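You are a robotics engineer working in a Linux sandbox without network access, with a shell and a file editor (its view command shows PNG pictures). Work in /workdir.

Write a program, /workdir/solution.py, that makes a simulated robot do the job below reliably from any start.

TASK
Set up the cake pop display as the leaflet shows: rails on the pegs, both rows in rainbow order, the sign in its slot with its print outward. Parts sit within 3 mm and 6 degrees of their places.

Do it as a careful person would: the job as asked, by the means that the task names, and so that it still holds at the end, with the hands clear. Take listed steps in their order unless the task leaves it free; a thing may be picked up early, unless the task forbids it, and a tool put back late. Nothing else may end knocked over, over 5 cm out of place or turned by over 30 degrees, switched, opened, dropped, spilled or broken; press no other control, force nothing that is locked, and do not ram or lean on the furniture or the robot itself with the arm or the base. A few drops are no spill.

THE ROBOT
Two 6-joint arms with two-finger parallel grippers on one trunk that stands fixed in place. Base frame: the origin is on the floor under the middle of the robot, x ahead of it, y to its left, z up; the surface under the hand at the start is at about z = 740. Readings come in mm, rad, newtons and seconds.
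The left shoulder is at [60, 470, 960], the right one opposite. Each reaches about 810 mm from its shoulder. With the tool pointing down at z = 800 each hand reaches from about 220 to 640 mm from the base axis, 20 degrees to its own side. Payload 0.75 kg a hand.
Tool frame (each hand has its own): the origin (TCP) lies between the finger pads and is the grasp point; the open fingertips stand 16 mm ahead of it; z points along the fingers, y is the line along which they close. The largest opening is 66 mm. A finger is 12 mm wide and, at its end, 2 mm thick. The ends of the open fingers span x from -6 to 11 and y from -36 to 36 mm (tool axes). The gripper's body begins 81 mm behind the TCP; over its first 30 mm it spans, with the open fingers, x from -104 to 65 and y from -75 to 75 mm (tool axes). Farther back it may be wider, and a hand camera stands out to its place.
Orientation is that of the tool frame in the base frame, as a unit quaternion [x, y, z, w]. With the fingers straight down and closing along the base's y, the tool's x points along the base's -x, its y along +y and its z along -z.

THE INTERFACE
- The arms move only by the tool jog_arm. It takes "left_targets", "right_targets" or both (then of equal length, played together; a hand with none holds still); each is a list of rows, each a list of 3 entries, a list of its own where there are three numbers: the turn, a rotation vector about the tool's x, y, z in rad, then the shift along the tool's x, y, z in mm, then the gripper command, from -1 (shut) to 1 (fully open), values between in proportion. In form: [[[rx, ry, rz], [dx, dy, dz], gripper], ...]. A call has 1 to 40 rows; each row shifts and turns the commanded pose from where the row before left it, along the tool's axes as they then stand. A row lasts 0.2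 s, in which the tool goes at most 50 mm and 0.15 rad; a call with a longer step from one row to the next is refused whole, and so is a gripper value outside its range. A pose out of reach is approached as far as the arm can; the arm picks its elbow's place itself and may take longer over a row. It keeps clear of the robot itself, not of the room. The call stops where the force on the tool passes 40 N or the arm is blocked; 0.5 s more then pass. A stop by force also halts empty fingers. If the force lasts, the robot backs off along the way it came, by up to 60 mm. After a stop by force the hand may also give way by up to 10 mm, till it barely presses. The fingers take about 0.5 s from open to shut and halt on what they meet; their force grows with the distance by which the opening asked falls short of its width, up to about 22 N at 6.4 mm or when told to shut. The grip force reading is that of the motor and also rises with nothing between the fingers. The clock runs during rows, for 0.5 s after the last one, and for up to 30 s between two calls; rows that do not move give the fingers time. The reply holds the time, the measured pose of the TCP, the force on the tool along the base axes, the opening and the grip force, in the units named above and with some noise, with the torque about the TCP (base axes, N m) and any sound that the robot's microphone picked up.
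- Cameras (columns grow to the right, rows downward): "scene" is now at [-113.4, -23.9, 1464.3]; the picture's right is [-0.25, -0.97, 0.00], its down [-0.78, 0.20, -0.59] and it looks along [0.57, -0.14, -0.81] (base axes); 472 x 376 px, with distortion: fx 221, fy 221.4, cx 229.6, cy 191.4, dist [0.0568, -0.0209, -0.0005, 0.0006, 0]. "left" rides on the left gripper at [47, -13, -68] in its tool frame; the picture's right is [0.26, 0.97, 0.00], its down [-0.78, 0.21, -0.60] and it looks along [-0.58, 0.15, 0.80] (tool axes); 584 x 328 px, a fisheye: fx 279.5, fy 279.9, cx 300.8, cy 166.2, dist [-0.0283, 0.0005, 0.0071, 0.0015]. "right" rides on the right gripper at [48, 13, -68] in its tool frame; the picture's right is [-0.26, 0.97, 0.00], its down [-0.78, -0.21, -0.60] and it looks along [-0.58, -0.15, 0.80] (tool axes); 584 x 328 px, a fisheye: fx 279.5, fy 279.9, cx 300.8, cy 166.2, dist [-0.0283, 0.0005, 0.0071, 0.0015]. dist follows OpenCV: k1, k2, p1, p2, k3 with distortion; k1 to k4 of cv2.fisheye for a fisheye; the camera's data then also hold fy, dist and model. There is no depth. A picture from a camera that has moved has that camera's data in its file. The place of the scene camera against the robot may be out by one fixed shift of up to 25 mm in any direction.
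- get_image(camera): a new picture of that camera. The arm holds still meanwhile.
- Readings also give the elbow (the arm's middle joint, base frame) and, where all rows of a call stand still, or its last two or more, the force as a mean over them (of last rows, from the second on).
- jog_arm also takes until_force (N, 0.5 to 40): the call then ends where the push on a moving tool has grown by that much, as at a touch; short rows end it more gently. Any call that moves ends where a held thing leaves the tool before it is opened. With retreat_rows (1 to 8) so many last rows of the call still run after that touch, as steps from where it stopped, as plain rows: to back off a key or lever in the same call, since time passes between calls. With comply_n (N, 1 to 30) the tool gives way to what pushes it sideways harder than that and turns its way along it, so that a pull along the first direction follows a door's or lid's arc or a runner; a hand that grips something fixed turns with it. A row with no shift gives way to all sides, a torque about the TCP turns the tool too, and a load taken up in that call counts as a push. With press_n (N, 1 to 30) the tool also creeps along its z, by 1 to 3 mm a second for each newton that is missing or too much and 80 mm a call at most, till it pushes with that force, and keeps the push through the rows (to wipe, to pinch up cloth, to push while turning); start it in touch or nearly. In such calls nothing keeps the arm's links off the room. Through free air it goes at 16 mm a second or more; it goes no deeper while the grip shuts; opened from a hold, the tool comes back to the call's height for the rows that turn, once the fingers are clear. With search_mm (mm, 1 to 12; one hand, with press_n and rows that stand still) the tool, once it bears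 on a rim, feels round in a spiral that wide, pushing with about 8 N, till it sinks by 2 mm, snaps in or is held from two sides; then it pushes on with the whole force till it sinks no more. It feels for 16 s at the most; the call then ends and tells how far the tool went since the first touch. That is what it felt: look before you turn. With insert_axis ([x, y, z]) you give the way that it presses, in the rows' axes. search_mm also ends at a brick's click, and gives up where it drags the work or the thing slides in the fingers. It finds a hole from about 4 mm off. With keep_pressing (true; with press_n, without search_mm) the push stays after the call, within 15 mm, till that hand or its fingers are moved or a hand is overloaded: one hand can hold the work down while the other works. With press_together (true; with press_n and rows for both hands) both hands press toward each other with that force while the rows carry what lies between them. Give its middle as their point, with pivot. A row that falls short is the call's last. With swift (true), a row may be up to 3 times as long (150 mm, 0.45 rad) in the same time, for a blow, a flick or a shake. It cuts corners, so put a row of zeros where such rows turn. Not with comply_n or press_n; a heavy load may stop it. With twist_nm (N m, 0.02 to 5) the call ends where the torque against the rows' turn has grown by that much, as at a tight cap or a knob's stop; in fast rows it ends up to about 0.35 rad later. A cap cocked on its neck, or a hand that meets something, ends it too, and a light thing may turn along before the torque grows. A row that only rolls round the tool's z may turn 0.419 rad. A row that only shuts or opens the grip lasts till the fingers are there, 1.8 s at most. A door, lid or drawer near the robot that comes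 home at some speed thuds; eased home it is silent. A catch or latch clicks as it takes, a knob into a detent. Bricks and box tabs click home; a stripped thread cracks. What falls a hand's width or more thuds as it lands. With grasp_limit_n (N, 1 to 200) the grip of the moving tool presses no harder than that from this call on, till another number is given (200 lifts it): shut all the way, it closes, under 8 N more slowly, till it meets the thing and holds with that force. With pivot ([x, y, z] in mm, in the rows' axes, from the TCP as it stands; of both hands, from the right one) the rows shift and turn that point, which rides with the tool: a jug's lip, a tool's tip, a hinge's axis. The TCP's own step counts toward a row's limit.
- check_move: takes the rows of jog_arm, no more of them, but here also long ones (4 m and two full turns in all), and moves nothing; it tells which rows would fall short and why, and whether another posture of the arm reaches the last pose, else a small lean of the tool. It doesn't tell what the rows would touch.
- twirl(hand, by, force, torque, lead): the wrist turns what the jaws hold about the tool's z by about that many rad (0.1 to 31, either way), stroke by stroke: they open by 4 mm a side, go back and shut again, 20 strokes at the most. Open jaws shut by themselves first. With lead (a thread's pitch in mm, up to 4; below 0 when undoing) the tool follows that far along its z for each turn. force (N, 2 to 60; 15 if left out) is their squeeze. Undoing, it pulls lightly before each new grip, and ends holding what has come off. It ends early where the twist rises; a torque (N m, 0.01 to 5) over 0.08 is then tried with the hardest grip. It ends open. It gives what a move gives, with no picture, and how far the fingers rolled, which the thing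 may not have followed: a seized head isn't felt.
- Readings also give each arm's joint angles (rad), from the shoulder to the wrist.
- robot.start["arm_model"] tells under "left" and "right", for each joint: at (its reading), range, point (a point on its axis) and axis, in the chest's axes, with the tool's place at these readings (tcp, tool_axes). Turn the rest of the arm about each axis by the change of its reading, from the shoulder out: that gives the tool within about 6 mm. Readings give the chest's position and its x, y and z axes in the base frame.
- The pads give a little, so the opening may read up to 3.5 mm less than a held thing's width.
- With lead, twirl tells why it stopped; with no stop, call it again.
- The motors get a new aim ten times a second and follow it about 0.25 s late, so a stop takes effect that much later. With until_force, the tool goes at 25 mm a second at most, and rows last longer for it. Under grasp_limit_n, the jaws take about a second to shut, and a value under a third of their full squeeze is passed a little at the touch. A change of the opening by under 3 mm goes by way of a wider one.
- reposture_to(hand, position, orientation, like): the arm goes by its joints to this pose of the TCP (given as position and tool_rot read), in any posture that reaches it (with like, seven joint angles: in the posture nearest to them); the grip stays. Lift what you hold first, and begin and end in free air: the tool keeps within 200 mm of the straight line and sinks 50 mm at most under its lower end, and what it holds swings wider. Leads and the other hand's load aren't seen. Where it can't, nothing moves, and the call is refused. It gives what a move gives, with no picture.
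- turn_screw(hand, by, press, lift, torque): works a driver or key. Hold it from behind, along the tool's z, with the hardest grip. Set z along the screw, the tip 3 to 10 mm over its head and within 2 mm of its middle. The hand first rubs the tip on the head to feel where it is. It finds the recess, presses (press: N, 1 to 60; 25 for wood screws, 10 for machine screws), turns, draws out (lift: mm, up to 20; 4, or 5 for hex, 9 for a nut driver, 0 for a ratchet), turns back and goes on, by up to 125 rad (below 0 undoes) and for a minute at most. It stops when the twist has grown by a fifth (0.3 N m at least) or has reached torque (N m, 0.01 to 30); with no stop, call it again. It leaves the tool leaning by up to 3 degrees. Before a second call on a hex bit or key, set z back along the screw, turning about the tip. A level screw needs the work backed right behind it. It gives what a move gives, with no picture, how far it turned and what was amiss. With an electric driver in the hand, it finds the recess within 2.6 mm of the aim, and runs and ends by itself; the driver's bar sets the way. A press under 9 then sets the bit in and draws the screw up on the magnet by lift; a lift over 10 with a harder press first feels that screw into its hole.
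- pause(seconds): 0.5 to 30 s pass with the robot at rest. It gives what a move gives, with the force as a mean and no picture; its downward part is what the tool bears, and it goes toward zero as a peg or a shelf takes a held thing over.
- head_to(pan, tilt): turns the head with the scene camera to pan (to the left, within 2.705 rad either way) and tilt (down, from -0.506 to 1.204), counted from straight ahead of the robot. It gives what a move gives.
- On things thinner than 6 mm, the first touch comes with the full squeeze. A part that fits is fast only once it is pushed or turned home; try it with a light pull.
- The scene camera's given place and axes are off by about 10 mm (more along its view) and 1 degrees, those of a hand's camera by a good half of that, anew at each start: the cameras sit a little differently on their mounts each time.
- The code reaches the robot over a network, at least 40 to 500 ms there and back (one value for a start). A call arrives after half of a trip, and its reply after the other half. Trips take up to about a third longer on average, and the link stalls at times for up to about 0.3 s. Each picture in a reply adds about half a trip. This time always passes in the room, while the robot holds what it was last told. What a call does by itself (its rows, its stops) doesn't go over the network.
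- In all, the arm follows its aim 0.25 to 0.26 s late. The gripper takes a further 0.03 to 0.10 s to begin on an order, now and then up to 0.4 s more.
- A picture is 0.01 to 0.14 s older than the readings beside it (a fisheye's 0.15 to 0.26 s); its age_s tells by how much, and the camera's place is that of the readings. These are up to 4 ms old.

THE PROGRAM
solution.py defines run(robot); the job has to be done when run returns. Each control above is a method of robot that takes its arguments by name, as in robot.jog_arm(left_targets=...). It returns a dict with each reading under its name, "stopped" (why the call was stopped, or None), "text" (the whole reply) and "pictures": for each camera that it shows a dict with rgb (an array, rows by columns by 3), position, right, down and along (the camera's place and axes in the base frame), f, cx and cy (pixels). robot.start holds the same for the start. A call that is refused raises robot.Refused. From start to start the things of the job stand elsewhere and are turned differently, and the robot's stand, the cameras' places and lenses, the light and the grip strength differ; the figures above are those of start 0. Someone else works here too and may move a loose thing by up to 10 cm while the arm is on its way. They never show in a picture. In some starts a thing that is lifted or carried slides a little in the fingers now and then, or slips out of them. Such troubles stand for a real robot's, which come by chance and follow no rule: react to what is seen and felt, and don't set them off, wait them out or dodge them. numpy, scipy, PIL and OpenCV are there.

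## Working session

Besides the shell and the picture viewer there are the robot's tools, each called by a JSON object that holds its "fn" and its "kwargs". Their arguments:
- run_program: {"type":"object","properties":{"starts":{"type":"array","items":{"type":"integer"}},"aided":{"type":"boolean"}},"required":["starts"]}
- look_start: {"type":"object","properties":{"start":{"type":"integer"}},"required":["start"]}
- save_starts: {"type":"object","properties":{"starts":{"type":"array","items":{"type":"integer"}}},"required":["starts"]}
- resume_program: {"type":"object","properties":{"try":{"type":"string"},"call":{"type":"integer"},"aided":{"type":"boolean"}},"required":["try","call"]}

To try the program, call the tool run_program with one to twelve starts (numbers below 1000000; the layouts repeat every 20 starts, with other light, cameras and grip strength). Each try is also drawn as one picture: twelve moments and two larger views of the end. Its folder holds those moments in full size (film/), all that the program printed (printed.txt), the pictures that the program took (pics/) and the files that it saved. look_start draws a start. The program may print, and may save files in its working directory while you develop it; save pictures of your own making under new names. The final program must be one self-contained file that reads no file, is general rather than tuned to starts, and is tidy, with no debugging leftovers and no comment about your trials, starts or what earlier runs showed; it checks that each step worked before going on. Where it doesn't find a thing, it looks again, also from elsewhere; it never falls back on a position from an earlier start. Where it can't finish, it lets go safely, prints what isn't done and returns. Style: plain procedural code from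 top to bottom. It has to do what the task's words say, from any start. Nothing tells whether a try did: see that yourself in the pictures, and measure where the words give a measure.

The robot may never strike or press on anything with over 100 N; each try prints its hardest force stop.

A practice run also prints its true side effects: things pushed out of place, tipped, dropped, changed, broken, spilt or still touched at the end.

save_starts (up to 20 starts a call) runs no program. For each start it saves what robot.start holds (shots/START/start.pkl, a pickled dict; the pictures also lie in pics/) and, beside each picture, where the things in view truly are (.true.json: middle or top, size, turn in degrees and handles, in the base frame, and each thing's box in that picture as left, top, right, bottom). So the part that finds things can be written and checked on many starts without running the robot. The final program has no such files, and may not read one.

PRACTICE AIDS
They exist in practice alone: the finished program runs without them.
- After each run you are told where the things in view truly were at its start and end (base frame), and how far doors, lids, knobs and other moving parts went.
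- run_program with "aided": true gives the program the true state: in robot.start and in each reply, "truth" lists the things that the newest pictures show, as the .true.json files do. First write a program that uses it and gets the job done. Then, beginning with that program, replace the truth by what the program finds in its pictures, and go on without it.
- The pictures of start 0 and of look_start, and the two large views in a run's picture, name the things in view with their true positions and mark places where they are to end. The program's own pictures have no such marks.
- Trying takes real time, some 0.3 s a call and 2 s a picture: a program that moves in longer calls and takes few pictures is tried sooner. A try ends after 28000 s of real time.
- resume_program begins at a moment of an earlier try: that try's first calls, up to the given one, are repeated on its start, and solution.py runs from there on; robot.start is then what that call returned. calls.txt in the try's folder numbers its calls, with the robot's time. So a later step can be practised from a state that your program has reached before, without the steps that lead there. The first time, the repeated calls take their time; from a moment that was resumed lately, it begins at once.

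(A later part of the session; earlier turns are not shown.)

```bash
cd /workdir; cat src/h_job.py
```

```text
# ---------------------------------------------------------------- looking

CREEP = (0.0002, 0.0002, 0.0007, 0.12, 0.12, 0.02)
SWAY = (0.006, 0.006, 0, 0, 0, 0.02)
SEEN = 0.45


def unsettle(name, turn, shift):
    """Allows for a part having moved: in the fingers about the grip, else on what it stands on."""
    frame = FRAMES[name]
    if frame["parent"] in HANDS:
        tool = inv(frame["local"])
        about_grip = np.zeros((6, 6))
        about_grip[:3, :3] = about_grip[3:, 3:] = tool[:3, :3]
        about_grip[3:, :3] = np.cross(carry(tool, (3, 0, 8)), tool[:3, :3].T).T
        about_grip *= (0.35 * turn, turn, 0.35 * turn, shift, shift / 2, shift)
        STATE["cov"][frame["terms"], frame["terms"]] += about_grip @ about_grip.T
    elif kind_of(name) == "pop":
        loosen(name, (turn / 2, turn / 2, 0, 0, 0, shift / 2))
    else:
        loosen(name, (0, 0, turn / 2, shift, shift, 0))


def look(robot, camera, *wanted):
    """Corrects the model with a new picture, in which the wanted things have to be found."""
    pic = picture(robot, camera)
    held = held_by("left") + held_by("right")
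    for name in THINGS:
        if name in held:
            unsettle(name, 0.008, 0.3)
        else:
            loosen(name, SWAY if kind_of(name) == "pop" else CREEP)
    held_pops = [name for name in held if kind_of(name) == "pop"]
    names = [name for name in THINGS if name not in held_pops]
    memory = remember()
    snapshot(camera, wanted)  #DEV
    shares = align(pic, names, held_pops)
    missing = [name for name in wanted if shares.get(name, 1) < SEEN]
    if missing:
        note("missing", camera, {name: round(shares[name], 2) for name in missing})  #DEV
        restore(memory)
        doubtful = [name for name in names if set(lineage(name)) & set(missing)]
        align(pic, [name for name in names if name not in doubtful], held_pops + doubtful)
        for name in missing:
            unsettle(name, 0.08, 6)
        align(pic, doubtful, held_pops)
        shares = align(pic, names, held_pops)
        missing = [name for name in wanted if shares.get(name, 1) < SEEN + 0.1 * (name in missing)]
    note("look", camera, {name: round(shares.get(name, 1), 2) for name in wanted}, shares)  #DEV
    if missing:
        restore(memory)
        raise RuntimeError(f"{', '.join(missing)} not seen where expected")
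    for name in set(held_pops) & set(held_by(camera)):
        find_ball(pic, name)
    return dict(pic, shares=shares)


def align_all(pics):
    return [align(pic, THINGS) for pic in pics]


def first_survey(robot):
    for hand in HANDS:
        park(robot, hand)
    for pan, tilt in ((-0.05, 0.92), (0.15, 0.8), (-0.25, 1.0), (0.0, 1.1)):
        robot.head_to(pan=pan, tilt=tilt)
        memory = remember()
        pics = [picture(robot, camera) for camera in CAMERAS]
        snapshot("right", ())  #DEV
        if find_everything(pics[0]):
            align_all(pics[1:])
            if sort_pops(pics):
                align_all(pics[1:])
                return True
        restore(memory)
    return False


def survey(robot):
    """With both arms out of the way, finds again whatever has been moved."""
    for hand in HANDS:
        park(robot, hand)
    pic = picture(robot, "scene")
    snapshot("scene", ())  #DEV
    on_board = [name for name in LOOSE if FRAMES[name]["parent"] == "board"]
    memory = remember()
    shares = align(pic, THINGS)
    moved = [name for name in on_board if shares[name] < SEEN]
    note("survey", moved, {name: round(shares[name], 2) for name in on_board})  #DEV
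    restore(memory)
    for name in moved:
        find(pic, name, 128, 128, 0.6, [other for other in on_board if other not in moved])
    align(pic, THINGS)
    parts = [name for name in THINGS[1:] if FRAMES[name]["parent"] not in ("board",) + HANDS]
    for name in parts:
        unsettle(name, 0.04 * (kind_of(name) == "pop"), 0.5)
    pics = [look(robot, hand) for hand in HANDS]
    lost = [name for name in parts if max(pic["shares"][name] for pic in pics) < 0.4]
    note("lost", lost)  #DEV


# ---------------------------------------------------------------- taking and placing

HOVER = 5


def close_in(robot, hand, name, grip, within):
    """Takes the open fingers to a pose on a part and corrects them till a picture shows them there."""
    glide(robot, hand, where(name) @ grip)
    seen = False
    for attempt in range(14):
        miss = carry(where(name) @ grip, PAD) - carry(where(hand), PAD)
        note("grip miss", miss.round(1))  #DEV
        if np.linalg.norm(miss @ where(hand)[:3, :3] / within) > 1 + 0.1 * attempt:
            nudge(robot, hand, PAD, miss)
            seen = False
        elif seen:
            return
        else:
            look(robot, hand, name)
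            seen = True
    raise RuntimeError(f"the fingers don't get round {name}")


def pick(robot, name, hand, grip, opening):
    handling = HANDLING[kind_of(name)]
    park(robot, other_hand(hand))
    ARMS[hand]["opening"] = opening
    travel(robot, hand, joints_for(hand, where(name) @ grip @ pose((0, 0, -STAND_OFF))))
    if kind_of(name) == "pop":
        loosen(name, IN_HOLE)
    look(robot, hand, name)
    if opening - handling["width"] < 20:
        close_in(robot, hand, name, grip @ pose((0, 0, -26)), (4, (opening - handling["width"]) / 7, 4))
    else:
        glide(robot, hand, where(name) @ grip @ pose((0, 0, -26)))
    close_in(robot, hand, name, grip, (2, 2, 2))
    before = inv(where(hand)) @ where(name)
    set_opening(robot, hand, 0, grasp_limit_n=handling["force"])
    note("gap", ARMS[hand]["gap"])  #DEV
    if not holds(hand, name):
        set_opening(robot, hand, opening)
        withdraw(robot, hand)
        raise RuntimeError(f"{name} is not in the fingers")
    FRAMES[name]["taken from"] = (FRAMES[name]["parent"], pose(FRAMES[name]["local"][:3, 3]))
    set_frame(name, hand, shifted(before, (0, -carry(before @ grip, PAD)[1], 0)))
    unsettle(name, 0.04, 1.5)
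    glide(robot, hand, shifted(where(hand), (0, 0, handling["depth"] + 15)), in_air=False)
    check_grip(name)


def holds(hand, name):
    return -4.5 < ARMS[hand]["gap"] - HANDLING[kind_of(name)]["width"] < 4


def check_grip(name):
    """Makes sure that a part is still in the hand."""
    if not holds(FRAMES[name]["parent"], name):
        THINGS.remove(name)
        LOST.append(name)
        raise RuntimeError(f"{name} has left the fingers")


def withdraw(robot, hand):
    nudge(robot, hand, PAD, -STAND_OFF * where(hand)[:3, 2])


def misses(name, goal, at=None):
    """How far the points of a part that must fit are from their goals."""
    keys = HANDLING[kind_of(name)]["keys"]
    return carry(goal, keys) - carry(where(name) if at is None else at, keys)


def base_of(name):
    """What stands on the board and bears a thing."""
    return list(lineage(name))[-2]


def watch(robot, name, holder, cameras):
    """Looks at a held part over its seat. Gives whether the end that has to go in could be made out."""
    check_grip(name)
    pic = look(robot, cameras[0], name, base_of(holder))
    for camera in cameras[1:]:
        look(robot, camera)
    return kind_of(name) != "pop" or find_tip(pic, name, where(holder)[2, 3] + WOOD_TOP)


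def seek_tip(robot, name, holder, cameras):
    """Watches a held part, and moves a pop across the rail till its stick's end shows against the wood."""
    for across in (0, -13, 26):
        if across:
            note("seek", across)  #DEV
            nudge(robot, FRAMES[name]["parent"], FRAMES[name]["local"][:3, 3], (across, 0, 3))
        if watch(robot, name, holder, cameras):
            return
    raise RuntimeError(f"the stick of {name} can't be made out")


def line_up(robot, name, holder, mouth, cameras):
    """Brings a held part to rest where the shoulder alone will let it down into the mouth of its seat."""
    frame, hand = FRAMES[name], FRAMES[name]["parent"]
    seen = watch(robot, name, holder, cameras)
    for attempt in range(30):
        goal, foot, slack = where(holder) @ mouth, frame["local"][:3, 3], 1 + 0.04 * attempt
        q = let_down(hand, true_joints(hand), foot, goal[2, 3])
        landing, height = links(hand, q)[5] @ frame["local"], where(name)[2, 3] - goal[2, 3]
        miss = misses(name, goal, landing)
        skew, lean = miss - miss.mean(0), np.linalg.norm(goal[:3, 2] - landing[:3, 2])
        note("line", attempt, np.r_[miss.mean(0)[:2], height].round(1), skew[0].round(1), round(lean, 3))  #DEV
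        if lean > 0.03 * slack or (abs(skew) > np.array((0.6, 0.6, 1.2)) * slack).any():
            q = joints_for(hand, goal @ inv(frame["local"]))
        elif np.linalg.norm(miss.mean(0)) > 0.65 * slack or abs(height - HOVER) > 2.5:
            q = shift_joints(hand, q, foot, miss.mean(0))
        elif seen:
            return
        else:
            seek_tip(robot, name, holder, cameras)
            seen = True
            continue
        if q[2] - ARMS[hand]["errors"][0, 2] < 0.15:
            break
        drive(robot, hand, let_down(hand, q, foot, goal[2, 3] + HOVER), 0.4)
        seen = False
    raise RuntimeError(f"{name} could not be lined up")


def lean_on_side(robot, name, holder, release):
    """Lets go of a pop that leans on a side of its square hole; in a corner it would lean farther out."""
    hand, ball = FRAMES[name]["parent"], (0, 0, BALL_HEIGHT)
    for again in (True, True, False):
        for _ in range(6):
            off = carry(inv(where(holder) @ release) @ where(name), ball) - ball
            shift = (0, np.copysign(3, off[1]), 0) - off
            note("lean", off.round(1))  #DEV
            if (abs(shift) < (1, 1.7, 2)).all():
                break
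            nudge(robot, hand, PAD, where(holder)[:3, :3] @ shift)
        set_opening(robot, hand, HANDLING["pop"]["leave"])
        look(robot, hand)
        off = carry(inv(where(holder) @ release) @ where(name), ball) - ball
        note("free", off.round(1))  #DEV
        if not again or abs(off[:2]).min() < 2.6:
            return
        set_opening(robot, hand, 0)
        look(robot, hand)


def slides_home(robot, name, holder, mouth, cameras):
    """Opens the fingers just enough to guide the sign. Gives whether it slid down its slot; if not, grips again."""
    hand = FRAMES[name]["parent"]
    set_opening(robot, hand, HANDLING[name]["leave"])
    loosen(name, (0.02, 0.06, 0, 0.5, 0.5, 5))
    look(robot, cameras[0], name)
    note("slid", misses(name, where(holder) @ mouth).round(1))  #DEV
    if misses(name, where(holder) @ mouth)[:, 2].mean() > 4:
        return True
    set_opening(robot, hand, 0)
    loosen(name, (0.02, 0.06, 0.02, 1, 0.5, 1))
    return False


def goes_home(robot, name, holder, release, cameras):
    """Takes a part on to the bottom of its seat and lets go if it got there. Gives whether it did."""
    hand = FRAMES[name]["parent"]
    grasped = carry(inv(FRAMES[name]["local"]), PAD)
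    nudge(robot, hand, PAD, carry(where(holder) @ release, grasped) - carry(where(name), grasped), in_air=False)
    unsettle(name, 0.02, 1)
    watch(robot, name, holder, cameras[:1])
    note("down", misses(name, where(holder) @ release).round(1))  #DEV
    if misses(name, where(holder) @ release)[:, 2].min() < 9 - HANDLING[kind_of(name)]["depth"]:
        return False
    if kind_of(name) == "pop":
        lean_on_side(robot, name, holder, release)
    else:
        set_opening(robot, hand, HANDLING["rail"]["leave"])
    return True


def goes_in(robot, name, holder, mouth, release, cameras):
    """Lets a lined-up part down a little, and all the way if it entered. If it didn't, it is lifted again."""
    hand, handling = FRAMES[name]["parent"], HANDLING[kind_of(name)]
    foot, level = FRAMES[name]["local"][:3, 3], (where(holder) @ mouth)[2, 3]
    drive(robot, hand, let_down(hand, true_joints(hand), foot, level - handling["bite"]), 0.3, in_air=False)
    unsettle(name, 0.02, 1)
    seen = watch(robot, name, holder, cameras)
    miss = misses(name, where(holder) @ mouth)
    depth, aside = miss[:, 2].min(), abs(miss[:, :2]).max()
    note("bite", miss.round(1), seen)  #DEV
    if name == "sign":
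        if depth > -3 and aside < 2 and slides_home(robot, name, holder, mouth, cameras):
            return True
    elif seen and depth > 3.2 and aside < 2.5 and goes_home(robot, name, holder, release, cameras):
        return True
    drive(robot, hand, let_down(hand, true_joints(hand), foot, level + HOVER + 2), 0.4, in_air=False)
    unsettle(name, 0.02, 1)
    return False


def carry_over(robot, name, holder, mouth):
    """Takes a held part over its seat, which is checked from higher up. Gives the cameras that watch it."""
    frame, hand = FRAMES[name], FRAMES[name]["parent"]
    near, cameras = shifted(mouth, (0, 0, 13)), [hand]
    q = joints_for(hand, where(holder) @ near @ inv(frame["local"]))
    travel(robot, hand, shift_joints(hand, q, frame["local"][:3, 3], (0, 0, HANDLING[kind_of(name)]["over"])))
    check_grip(name)
    unsettle(name, 0.04, 1.5)
    if kind_of(name) != "pop":
        cameras.insert(0, other_hand(hand))
        lookout = plan_lookout(cameras[0], where(holder) @ mouth)
        if lookout is not None:
            ARMS[cameras[0]]["opening"] = 16
            travel(robot, cameras[0], lookout)
    look(robot, cameras[0], name, base_of(holder))
    travel(robot, hand, joints_for(hand, where(holder) @ near @ inv(frame["local"])))
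    unsettle(name, 0.02, 1)
    return cameras


def turn_costs(name, goal):
    """The cost of setting a held part down at a pose, for each of its equivalent turns."""
    frame, handling = FRAMES[name], HANDLING[kind_of(name)]
    return grip_costs(frame["parent"], name, goal @ handling["release"], inv(frame["local"])[None], handling["leave"])[0]


def place(robot, name, holder, seat):
    frame, handling = FRAMES[name], HANDLING[kind_of(name)]
    hand, release = frame["parent"], seat @ handling["release"]
    mouth = shifted(release, (0, 0, handling["depth"] - handling["release"][2, 3]))
    turn = handling["turns"][turn_costs(name, where(holder) @ seat).argmin()]
    set_frame(name, hand, frame["local"] @ spin(2, -turn))
    cameras = carry_over(robot, name, holder, mouth)
    for _ in range(7):
        line_up(robot, name, holder, mouth, cameras)
        if goes_in(robot, name, holder, mouth, release, cameras):
            break
    else:
        raise RuntimeError(f"{name} does not go in")
    set_frame(name, holder, seat, IN_HOLE if kind_of(name) == "pop" else IN_SLOT)
    loosen(name, (0.02 * (name == "sign"), 0, 0, 0, 0, 3))
    withdraw(robot, hand)
    look(robot, cameras[0], name)
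    note("seated", misses(name, where(holder) @ seat).round(1), turn_of(frame["local"]).round(3))  #DEV


# ---------------------------------------------------------------- the job


def in_place(name, holder, seat):
    return FRAMES[name]["parent"] == holder and np.linalg.norm(misses(name, where(holder) @ seat), axis=1).max() < 3


def rail_of(row):
    return next((name for name in ("rail 1", "rail 2") if in_place(name, "stand", pose(RAIL_SEATS[row]))), None)


def nearest_hand(name):
    return min(HANDS, key=lambda hand: reach_to(hand, where(name)))


def open_moves():
    """The moves that are left of the first unfinished step, the most urgent first: part, holder and seat."""
    for row in ("front", "back"):
        if not rail_of(row):
            spare = [name for name in ("rail 1", "rail 2") if name not in map(rail_of, RAIL_SEATS)]
            spare.sort(key=lambda name: (FRAMES[name]["parent"] == "board", where(name)[0, 3]))
            return [(name, "stand", pose(RAIL_SEATS[row])) for name in spare]
    spare = [name for name in THINGS if kind_of(name) == "pop"]
    for row in ("back", "front"):
        rail, moves = rail_of(row), []
        for colour, seat in zip(RAINBOW, hole_seats(rail)):
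            goal = where(rail) @ seat
            name = min((name for name in spare if colour in name),
                       key=lambda name: (not in_place(name, rail, seat), kind_of(FRAMES[name]["parent"]) == "block",
                                         reach_to(nearest_hand(name), goal)))
            spare.remove(name)
            if not in_place(name, rail, seat):
                hand = nearest_hand(name)
                rank = (kind_of(FRAMES[name]["parent"]) == "block", hand != STATE.get("busy"), -reach_to(hand, goal))
                moves.append((rank, (name, rail, seat)))
        if moves:
            return [move for _, move in sorted(moves, key=lambda ranked: ranked[0])]
    return [] if in_place("sign", "stand", pose(SIGN_SEAT)) else [("sign", "stand", pose(SIGN_SEAT))]


def free_holes():
    """The rails' empty holes, first those that both hands reach best."""
    holes = [(rail, seat) for rail in map(rail_of, RAIL_SEATS) for seat in hole_seats(rail)
             if not any(in_place(name, rail, seat) for name in THINGS if kind_of(name) == "pop")]
    return sorted(holes, key=lambda hole: max(reach_to(hand, where(hole[0]) @ hole[1]) for hand in HANDS))


def next_move(robot):
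    """Takes a part to its seat, or a pop that no one hand gets there to a hole half way."""
    moves = open_moves()
    for name in held_by("left") + held_by("right"):
        goals = [goal for part, *goal in moves if part == name]
        if kind_of(name) == "pop":
            goals += free_holes() + [FRAMES[name]["taken from"]]
        for holder, seat in goals:
            if np.isfinite(turn_costs(name, where(holder) @ seat).min()):
                place(robot, name, holder, seat)
                return
        raise RuntimeError(f"the place of {name} is out of reach")
    for name, *goal in moves:
        for holder, seat in [goal] + (free_holes() if kind_of(name) == "pop" else []):
            plan = plan_grip(name, where(holder) @ seat)
            if plan:
                STATE["busy"] = plan[0]
                note("bring", name, holder, seat[:3, 3], STATE["plan"])  #DEV
                pick(robot, name, *plan)
                return
    raise RuntimeError(f"no hand can bring {moves[0][0]} to its place")


def back_off(robot):
    """Lifts what the hands hold straight out of whatever it is in."""
    for hand in HANDS:
        for name in held_by(hand):
            check_grip(name)
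            nudge(robot, hand, FRAMES[name]["local"][:3, 3], (0, 0, 12), in_air=False)
            glide(robot, hand, shifted(where(hand), (0, 0, 20)), in_air=False)


def run(robot):
    new_model(robot.start)
    if not first_survey(robot):
        print("Not done: the parts were not found.")
        return
    for attempt in range(7):
        try:
            if attempt:
                back_off(robot)
                survey(robot)
                if LOST: return  #DEV
            while open_moves():
                next_move(robot)
            survey(robot)
            if not open_moves():
                return
        except RuntimeError as trouble:
            print("Looking again:", trouble)
            note("trouble", str(trouble))  #DEV
```

```bash
cd /workdir; cat src/d_see.py src/e_find.py
```

```text
# ---------------------------------------------------------------- seeing

TONES = np.array([[0.22, 0.22, 0.22], [1, -1, 0], [0.5, 0.5, -1]], np.float32)
UNTRACKED = 999


def picture(robot, camera):
    pic = robot.get_image(camera=camera)["pictures"][camera]
    if camera == "scene":
        FRAMES["scene"]["local"] = camera_pose(pic)
    return prepared(pic, camera)


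def prepared(pic, camera):
    """A picture with a copy that is rid of thin bright lines, such as the icing, and a map of its dark parts."""
    soft = cv2.GaussianBlur(pic["rgb"].astype(np.float32), (0, 0), 0.7)
    disc = cv2.getStructuringElement(cv2.MORPH_ELLIPSE, (7, 7))
    plain = soft if camera == "scene" else cv2.morphologyEx(soft, cv2.MORPH_OPEN, disc)
    dark = cv2.erode(soft.max(2), disc) < 0.45 * np.percentile(soft.max(2), 95)
    return dict(pic, camera=camera, soft=soft, plain=plain, dark=dark, tones=np.dstack([soft @ TONES.T, plain @ TONES.T]))


def lens_of(pic):
    return where(pic["camera"] + " lens")


def solids(names, view):
    """The boxes, rods and holes of the named things, in the camera's frame. Sticks only hide things."""
    boxes, rods, spots = [], [], []
    for owner, name in enumerate(names):
        T = inv(view) @ where(name)
        shape = FRAMES[name]["shape"]
        boxes += [(carry(T, corners), colours, owner) for corners, colours in shape.get("boxes", ())]
        rods += [(carry(T, a), carry(T, b), r, colour, owner if r > STICK_RADIUS else UNTRACKED)
                 for a, b, r, colour in shape.get("rods", ())]
        spots += [(carry(T, centre), T[:3, :3], r, owner) for centre, r in shape.get("spots", ())]
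    return boxes, rods, spots


def cast(scene, rays):
    """Depth, colour and owner of what each ray from the camera meets first."""
    boxes, rods, spots = scene
    depth = np.full(len(rays), 5000.0)
    colour = np.tile(np.array(TABLE, float), (len(rays), 1))
    who = np.full(len(rays), -1)
    for corners, (top, side), owner in boxes:
        quads = corners[FACES]
        normals = np.cross(quads[:, 3] - quads[:, 0], quads[:, 2] - quads[:, 1])
        normals *= np.sign(((quads.mean(1) - corners.mean(0)) * normals).sum(1))[:, None]
        slope = normals @ rays.T + 1e-9
        reach = (normals * quads.mean(1)).sum(1)[:, None] / slope
        enter = np.where(slope < 0, reach, 0).max(0)
        hit = (enter < np.where(slope > 0, reach, 1e9).min(0)) & (enter < depth) & (enter > 0)
        depth[hit], who[hit] = enter[hit], owner
        colour[hit] = np.where((reach[5, hit] == enter[hit])[:, None], top, side)
    for centre, axes, r, owner in spots:
        reach = (centre @ axes[:, 2]) / (rays @ axes[:, 2] + 1e-9)
        inside = reach * (reach - 2 * (rays @ centre)) + centre @ centre < r * r
        colour[inside & (who == owner)] = DARK
    for a, b, r, tint, owner in rods:
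        axis = b - a
        ra, rb = rays @ a, rays @ axis
        s = np.clip((ra * rb - a @ axis) / (axis @ axis - rb * rb + 1e-9), 0, 1)
        along = ra + s * rb
        inside = r * r - (a @ a + s * (2 * a @ axis + s * (axis @ axis)) - along * along)
        reach = along - np.sqrt(np.maximum(inside, 0))
        hit = (inside > 0) & (reach < depth) & (reach > 0)
        depth[hit], colour[hit], who[hit] = reach[hit], tint, owner
    return depth, colour, who


def contours(scene):
    """Points on all edges and outlines, each with the step to its neighbour and its owner."""
    boxes, rods, spots = scene
    lines = [(c[i], c[j], owner) for c, _, owner in boxes for i, j in EDGES]
    rings = [(centre, axes[:, 0] * r, axes[:, 1] * r, owner) for centre, axes, r, owner in spots
             if np.linalg.norm(centre) < 200 * r and unit(centre) @ axes[:, 2] < -0.38]
    for a, b, r, _, owner in rods:
        if owner == UNTRACKED or np.linalg.norm(a) > 150 * r:
            continue
        is_ball = np.array_equal(a, b)
        side = unit(np.cross(a, (0, 1, 0) if is_ball else b - a)) * r
        if not is_ball:
            lines += [(a + side, b + side, owner), (a - side, b - side, owner)]
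        for centre in (a,) if is_ball else (a, b):
            shrink = max(1 - r * r / (centre @ centre), 0.01)
            across = side * shrink ** 0.5
            rings.append((centre * shrink, across, np.cross(unit(centre), across), owner))
    points, steps, owners = [np.zeros((0, 3))], [np.zeros((0, 3))], []
    for a, b, owner in lines:
        n = int(np.linalg.norm(b - a) * 0.4973) + 1
        points.append(a + np.outer((np.arange(n) + 0.5) / n, b - a))
        steps.append(np.tile((b - a) / n, (n, 1)))
        owners += [owner] * n
    for centre, u, v, owner in rings:
        n = 12 if u @ u < 40 else 40
        angle = np.arange(n) * 2 * np.pi / n
        points.append(centre + np.outer(np.cos(angle), u) + np.outer(np.sin(angle), v))
        steps.append(5 * unit(np.outer(-np.sin(angle), u) + np.outer(np.cos(angle), v)))
        owners += [owner] * n
    return np.vstack(points), np.vstack(steps), np.array(owners, int)


def in_picture(pic, uv, margin):
    rows, cols = pic["rgb"].shape[:2]
    inside = np.all((uv > margin) & (uv < np.array([cols, rows]) - 1 - margin), -1)
    if pic["model"] == "fisheye":
        inside &= np.hypot(uv[..., 0] - pic["cx"], uv[..., 1] - pic["cy"]) < 1.04 * pic["f"] - margin
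    return inside


def behind_robot(pic, P):
    """Which points an arm hides: its outline is drawn generously, so the picture has to be dark there too."""
    robot = solids([*HANDS] + [hand + " arm" for hand in HANDS if hand != pic["camera"]], lens_of(pic))
    u, v = np.clip(project(pic, P), 0, np.array(pic["dark"].shape[::-1]) - 1).round().astype(int).T
    return (cast(robot, unit(P))[0] < np.linalg.norm(P, axis=1)) & pic["dark"][v, u]


def expected_edges(pic, names, screens):
    """The visible edge points of the named things, and the change of colour across each."""
    view = lens_of(pic)
    P, steps, owner = contours(solids(names, view))
    uv = project(pic, P)
    tangent = (project(pic, P + 0.1 * steps) - uv) * 10
    spacing = 6 if pic["model"] == "fisheye" else 2.5
    keep = in_picture(pic, uv, 3) & (P[:, 2] > 10)
    keep &= np.arange(len(P)) * 0.618034 % 1 < np.linalg.norm(tangent, axis=1) / spacing
    P, uv, owner, tangent = P[keep], uv[keep], owner[keep], unit(tangent[keep])
    normal = tangent[:, ::-1] * (1, -1)
    flow = np.stack([project(pic, P + 0.1 * e) - uv for e in np.eye(3)], -1) * 10
    aside = np.einsum("nij,nj->ni", np.linalg.pinv(flow), normal)
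    rays = unit(np.vstack([P, P + aside, P - aside]))
    depth, colour, who = (np.split(v, 3) for v in cast(solids(names + screens, view), rays))
    step = (colour[1] - colour[2]) @ TONES.T
    keep = (depth[0] > np.linalg.norm(P, axis=1) - 3) & (np.linalg.norm(step, axis=1) > 15)
    iced = np.array([kind_of(name) == "pop" for name in names])[owner, None]
    step = np.hstack([step * ~iced, step * iced])
    keep &= ~behind_robot(pic, rays * np.hstack(depth)[:, None]).reshape(3, -1).any(0)
    keep &= ((who[1] == owner) | (who[2] == owner)) & (np.maximum(who[1], who[2]) < len(names))
    edges = {"P": P, "uv": uv, "owner": owner, "normal": normal, "flow": flow,
             "step": step / (np.square(step).sum(1, keepdims=True) + 1e-9)}
    return {key: value[keep] for key, value in edges.items()}


def pixel_jacobian(edges, camera, names):
    """How each edge point moves in the picture with each error term."""
    J = np.zeros((len(edges["P"]), 2, len(STATE["cov"])))
    to_camera = inv(where(camera))
    chains = [set(lineage(name)) for name in names]
    mount = set(lineage(camera))
    for link in mount.union(*chains):
        sign = np.array([(link in chain) - (link in mount) for chain in chains])[edges["owner"]]
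        rows = np.nonzero(sign)[0]
        T = to_camera @ where(link)
        flow = edges["flow"][rows] * sign[rows, None, None]
        lever = (edges["P"][rows] - T[:3, 3])[:, None]
        part = np.concatenate([np.cross(lever, flow) @ T[:3, :3], flow @ T[:3, :3]], -1)
        if link in ARMS:
            J[rows, :, ARMS[link]["terms"]] = part @ error_jacobian(link)
        else:
            J[rows, :, FRAMES[link]["terms"]] = part
    return J


def sample(image, uv):
    uv = uv.astype(np.float32)
    return cv2.remap(image, uv[..., 0], uv[..., 1], cv2.INTER_LINEAR, borderMode=cv2.BORDER_REPLICATE)


def search(tones, edges, J):
    """Coarse alignment: tries many likely errors and narrows down on those that fit best."""
    some = slice(None, None, len(J) // 350 + 1)
    uv, normal, step = (edges[key][some] for key in ("uv", "normal", "step"))
    values, vectors = np.linalg.eigh(STATE["cov"])
    root = vectors * np.sqrt(np.maximum(values, 0))
    moves = J[some].reshape(-1, len(root)) @ root
    modes = np.linalg.eigh(moves.T @ moves)[1][:, -9:]
    moves = (moves @ modes).T
    rng = np.random.default_rng(0)
    best, spread = np.zeros((1, 9)), np.ones(9)
    size = np.sqrt(np.square(moves).sum(1) / len(uv)) + 1e-6
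    for blur in (12, 8, 8, 5, 5, 3, 3, 2):
        if blur > max(0.8 * np.linalg.norm(size), 3):
            continue
        tries = np.vstack([best, best[rng.integers(len(best), size=500)] + rng.normal(size=(500, 9)) * spread])
        at = uv + (tries @ moves).reshape(len(tries), -1, 2)
        soft = cv2.GaussianBlur(tones, (0, 0), 0.55 * blur)
        match = np.einsum("tnc,nc->tn", sample(soft, at + blur * normal) - sample(soft, at - blur * normal), step)
        score = np.clip(match, -0.3, 0.8).mean(1) - 0.002 * np.square(tries).sum(1)
        best = tries[np.argsort(-score)[:25]]
        spread = np.minimum(0.4 * blur / size, 0.5)
    return root @ modes @ best[:3].mean(0)


def refine(tones, edges, J, moved, widths):
    """Fine alignment on the nearest edges of the right colours. Gives change, covariance and hits."""
    offsets = np.arange(-12, 12.1, 0.5)
    normal = edges["normal"][:, None]
    at = edges["uv"][:, None] + offsets[:, None] * normal
    strip = sum(sample(tones, at + k * normal[..., ::-1] * (1, -1)) for k in (-1, 0, 1)) / 3
    level = np.einsum("noc,nc->no", strip, edges["step"])
    slope = level[:, 4:] - level[:, :-4]
    before, mid, after = slope[:, :-2], slope[:, 1:-1], slope[:, 2:]
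    strength = np.where((mid > before) & (mid >= after) & (mid > 0.12), np.minimum(mid, 0.6), 0)
    place = offsets[3:-3] + 0.25 * np.clip((after - before) / (abs(2 * mid - before - after) + 1e-9), -1, 1)
    H = np.einsum("ni,nik->nk", edges["normal"], J)
    used = H.any(0)
    H, spread, rows = H[:, used], STATE["cov"][:, used], np.arange(len(H))
    change = np.zeros_like(moved)
    for width in widths:
        guess = H @ change[used]
        pick = (strength / (1 + np.square((place - guess[:, None]) / (1.5 * width)))).argmax(1)
        found = place[rows, pick]
        weighted = H.T * (strength[rows, pick] / (1 + np.square((found - guess) / width)) ** 2)
        information = weighted @ H
        system = np.eye(len(information)) + information @ spread[used]
        change = spread @ np.linalg.solve(system, weighted @ (found + H @ moved[used])) - moved
    cov = STATE["cov"] - spread @ np.linalg.solve(system, information) @ spread.T
    near = 1.1 + 0.35 * np.linalg.norm(edges["flow"][:, 0], axis=1)
    return change, (cov + cov.T) / 2, (strength[rows, pick] > 0) & (abs(found - H @ change[used]) < near)


def agreement(edges, hits, view, names):
    """For each thing with all that it bears, the share of the edges that were found, along its worse axis."""
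    across = np.einsum("ni,nij->nj", edges["normal"], edges["flow"]) @ view[:3, :3].T
    shares = {}
    for name in names:
        own = np.array([name in lineage(other) for other in names])[edges["owner"]]
        weights = np.square(unit(across[own] @ where(name)[:3, :2]))
        shares[name] = ((hits[own] @ weights + 1.5) / (weights.sum(0) + 3)).min()
    return shares


def align(pic, names, screens=()):
    """Corrects the model with a picture. Gives the agreement of each named thing with it."""
    camera = pic["camera"] + " lens"
    tones = pic["tones"]
    moved = np.zeros(len(STATE["cov"]))
    searched = False
    for turn in range(4):
        edges = expected_edges(pic, names, list(screens))
        if len(edges["P"]) < 12:
            return dict.fromkeys(names, 0.5)
        J = pixel_jacobian(edges, camera, names)
        flat = J.reshape(-1, len(moved))
        doubt = np.sqrt(((flat @ STATE["cov"]) * flat).reshape(len(J), -1).sum(1))
        if turn == 0 and np.percentile(doubt, 70) > 3:
            change, searched = search(tones, edges, J), True
        else:
            widths = (5, 3.5, 2.5, 1.7, 1.2) if turn == searched else (2, 1.3, 1, 1)
            change, cov, hits = refine(tones, edges, J, moved, widths)
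        correct(change)
        moved += change
        if turn > searched and abs(J @ change).max() < 2:
            break
    STATE["cov"] = cov
    STATE["shown"] = (edges["uv"] + J @ change, hits, edges, J, change, moved)  #DEV
    return agreement(edges, hits, where(camera), names)


def find_ball(pic, name):
    """Shifts a held pop to where its ball shows: first by its hue, then by its outline, without the icing."""
    rgb = pic["plain"] + 8
    to_camera = inv(lens_of(pic)) @ where(name)
    best = carry(to_camera, (0, 0, BALL_HEIGHT))
    hue = unit(np.median(sample(rgb, project(pic, best + grid(6, 6, 1))[None])[0], axis=0))
    unlike = np.minimum(np.linalg.norm(unit(rgb) - hue, axis=2) / np.linalg.norm(hue - 3 ** -0.5), 1)
    angles = np.linspace(0, 2 * np.pi, 48, endpoint=False)[:, None, None]
    cube = np.mgrid[-7:8, -7:8, -7:8].reshape(3, -1).T
    for step, image in ((1.0, unlike[..., None]), (0.14, rgb)):
        centres = best + step * (cube * (1, 1, 0) + 3 * cube[:, 2:] * unit(best))
        side = unit(np.cross(centres, (0, 1, 0)))
        rim = np.cos(angles) * side + np.sin(angles) * np.cross(unit(centres), side)
        rim /= np.sqrt(1 - BALL_RADIUS ** 2 / np.square(centres).sum(1, keepdims=True))
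        inner, outer = (sample(image, project(pic, centres + rim * (BALL_RADIUS + way * (0.3 + 0.5 * step))))
                        for way in (-1, 1))
        contrast = np.sqrt(np.linalg.norm(outer - inner, axis=2)) if image is rgb else outer - inner
        best = centres[contrast.mean(0).argmax()]
    STATE["rim"] = project(pic, best + rim[:, contrast.mean(0).argmax()] * BALL_RADIUS)  #DEV
    FRAMES[name]["local"] = FRAMES[name]["local"] @ pose(carry(inv(to_camera), best) - (0, 0, BALL_HEIGHT))


def find_tip(pic, name, level):
    """Turns a held pop about its ball to where its pale stick ends over the wood. Gives whether that is plain."""
    ball = where(name) @ pose((0, 0, BALL_HEIGHT))
    length = np.clip(ball[2, 3] - level, 60, BALL_HEIGHT) - STICK_RADIUS
    ball = inv(lens_of(pic)) @ ball
    rgb = pic["soft"] + 1
    around = sample(rgb, project(pic, carry(ball, grid(14, 14, 1) - (0, 0, length)))[None])[0]
    pale = (rgb[..., 2] - np.percentile(around[:, 2] / around[:, 0], 30) * rgb[..., 0]) / np.median(around[:, 0])
    angles = np.linspace(-1, 1, 5)[:, None, None]
    best = np.array([0, 0, -length])
    for half, step, cap in ((24, 0.75, 0.12), (1.2, 0.15, 1)):
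        ends = best + grid(half, half, step)
        axis = unit(ends) @ ball[:3, :3].T
        line = ball[:3, 3] + axis * (length - np.arange(0, 33, 4))[:, None, None]
        side = unit(np.cross(line[0], axis))
        rim = np.cos(angles) * np.cross(side, unit(line[0])) + np.sin(angles) * side
        inside, left, right, within, beyond = (sample(pale, project(pic, points)) for points in (
            line, line + 3.2 * side, line - 3.2 * side, line[0] + 1.1 * rim, line[0] + 3 * rim))
        shaft = np.clip(inside - np.maximum(left, right), 0, cap)[:5].mean(0)
        tip = np.clip(within - beyond, -cap, cap)
        score = shaft + tip.mean(0) + tip.min(0) + np.minimum(inside, 0.1).mean(0) - 0.002 * np.linalg.norm(ends[:, :2], axis=1)
        k = score.argmax()
        best = ends[k]
    STATE["tip"] = (shaft[k], 0, inside[2:, k].min(), tip[:, k].min(), best, project(pic, line[0, k] + 2.07 * rim[:, k]))  #DEV
    if shaft[k] < 0.04 or tip[:, k].min() < 0.035 or inside[2:, k].min() < 0.03:
        return False
    turn = pose((0, 0, BALL_HEIGHT), np.cross((0, 0, -1), unit(best))) @ pose((0, 0, -BALL_HEIGHT))
    FRAMES[name]["local"] = FRAMES[name]["local"] @ turn
    return True


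# ---------------------------------------------------------------- finding things

LOOSE = ("stand", "rail 1", "rail 2", "block 1", "block 2", "rest")
FOUND = (0.001, 0.001, 0.025, 4, 4, 0.3)
IN_HOLE = (0.03, 0.03, 0, 0, 0, 0.7)
IN_SLOT = (0.005, 0.04, 0.01, 0.7, 1, 0.7)


def grid(half_x, half_y, step):
    x, y = np.mgrid[-half_x:half_x + 0.1:step, -half_y:half_y + 0.1:step]
    return np.stack([x, y, 0 * x], -1).reshape(-1, 3)


def sweep(pic, name, shifts, turns, blur_mm):
    """Tries a thing at many shifts and turns in its plane, leaves it at the best and gives that score."""
    view, frame = where(pic["camera"] + " lens"), FRAMES[name]
    around, to_camera = frame["local"], inv(view) @ where(name)
    blur = max(blur_mm * pic["f"] / np.linalg.norm(to_camera[:3, 3]), 1.0)
    tones = cv2.GaussianBlur(pic["tones"], (0, 0), 0.5 * blur)
    family = [other for other in THINGS if name in lineage(other) and (name != "board" or other == name)]
    moves = (shifts @ to_camera[:3, :3].T).astype(np.float32)[:, None]
    best = (-1.0, around)
    for turn in turns:
        frame["local"] = around @ spin(2, turn)
        edges = expected_edges(pic, family + ["board"] * (name != "board"), [])
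        own = np.nonzero(edges["owner"] < len(family))[0]
        own = own[::len(own) // 110 + 1]
        if len(own) < 8:
            continue
        at = project(pic, edges["P"][own].astype(np.float32) + moves)
        aside = blur * edges["normal"][own]
        match = np.einsum("tnc,nc->tn", sample(tones, at + aside) - sample(tones, at - aside), edges["step"][own])
        balance = np.square(edges["normal"][own])
        score = np.clip(match, -0.3, 0.6) @ (balance / (balance.sum(0) + 2)).mean(1)
        if score.max() > best[0]:
            best = (score.max(), around @ pose(shifts[score.argmax()]) @ spin(2, turn))
    frame["local"] = best[1]
    return best[0]


def half_size(name):
    return FRAMES[name]["shape"]["boxes"][0][0].max(0)[:2]


def free_shifts(name, shifts, others):
    """Those shifts of a thing that don't put it on one of the others."""
    for other in others:
        apart = abs(carry(inv(where(other)) @ where(name), shifts)[:, :2])
        shifts = shifts[(apart > half_size(other) + half_size(name) - 12).any(1)]
    return shifts


def find(pic, name, half_x, half_y, half_turn, others):
    """Searches a picture for a thing, round the place that it has in the model."""
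    shifts = free_shifts(name, grid(half_x, half_y, 8), others)
    sweep(pic, name, shifts, np.arange(-half_turn, half_turn + 0.01, 0.06), 8)
    score = sweep(pic, name, grid(9, 9, 1.5), np.arange(-0.04, 0.05, 0.02), 5)
    loosen(name, FOUND)
    return score


def ball_colour(pic, centre):
    """The most vivid colour round a point of the room, as a unit vector; zero where it can't be seen."""
    P = carry(inv(lens_of(pic)), centre)
    if behind_robot(pic, P[None])[0] or not in_picture(pic, project(pic, P), 4):
        return np.zeros(3)
    soft = cv2.GaussianBlur(pic["rgb"], (0, 0), 3 * pic["f"] / np.linalg.norm(P))
    colours = unit(sample(soft, project(pic, P + grid(6, 6, 2))[None])[0])
    return unit(np.median(colours[np.argsort(colours.sum(1))[:30]], axis=0))


def sort_pops(pics):
    """Tells the twelve pops in the blocks apart by colour. Gives whether all were plain to see."""
    holes = [(block, seat) for block in ("block 1", "block 2") for seat in hole_seats(block)]
    seen = unit([sum(ball_colour(pic, carry(where(block) @ seat, (0, 0, BALL_HEIGHT))) for pic in pics)
                 for block, seat in holes])
    pops = [(colour, number) for colour in RAINBOW for number in (1, 2)]
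    misfit = np.array([np.linalg.norm(seen - unit(RAINBOW[colour]), axis=1) for colour, _ in pops])
    rows, chosen = linear_sum_assignment(misfit ** 2)
    STATE["likeness"] = (misfit[rows, chosen].max(), misfit, chosen, seen[chosen])  #DEV
    if misfit[rows, chosen].max() > 0.3:
        return False
    for (colour, number), hole in zip(pops, chosen):
        THINGS.append(f"pop {colour} {number}")
        set_frame(THINGS[-1], *holes[hole], IN_HOLE, pop_shape(colour))
    return True


def find_everything(pic):
    """Builds the model of the table from one picture. Gives whether all parts were found."""
    THINGS[:] = ["board"]
    set_frame("board", None, pose((420, 0, BOARD_HEIGHT)), (0.002, 0.002, 0.02, 25, 25, 1.5))
    scores = [find(pic, "board", 128, 168, 0.24, [])]
    doubt = STATE["cov"]
    for _ in range(2):
        align(pic, THINGS)
        STATE["cov"] = doubt
    for name in LOOSE:
        others = THINGS[1:]
        THINGS.append(name)
        set_frame(name, "board", np.eye(4))
        if name == "rest":
            THINGS.append("sign")
            set_frame("sign", "rest", pose((0, 0, HOLE_FLOOR)), IN_SLOT)
        scores.append(find(pic, name, 168, 352, 0.12, others))
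    STATE["scores"] = scores  #DEV
    shares = align(pic, THINGS)
    STATE["shares"] = shares  #DEV
    return min(shares[name] for name in LOOSE) > 0.35


def add_cameras(start):
    """Sets up the cameras' mounts; those of the hands are measured against the fingers."""
    set_frame("scene", None, camera_pose(start["pictures"]["scene"]))
    set_frame("scene lens", "scene", np.eye(4), (0.02, 0.02, 0.02, 16, 16, 28))
    for hand in HANDS:
        pic = prepared(start["pictures"][hand], hand)
        pic["dark"][:] = False
        set_frame(hand + " lens", hand, inv(where(hand)) @ camera_pose(pic), (0.012, 0.012, 0.012, 4, 4, 9))
        set_frame("tips", hand, np.eye(4), shape=fingers(ARMS[hand]["gap"], FINGER_END))
        set_frame("roots", hand, np.eye(4), shape=fingers(ARMS[hand]["gap"], FINGER_ROOT))
        align(pic, ["tips"], ["roots"])


def new_model(start):
    for store in (FRAMES, THINGS, LOST, ARMS, STATE):
        store.clear()
    STATE["cov"] = np.zeros((0, 0))
    for hand in HANDS:
        add_arm(hand, start)
    take_readings(start)
    add_cameras(start)
```

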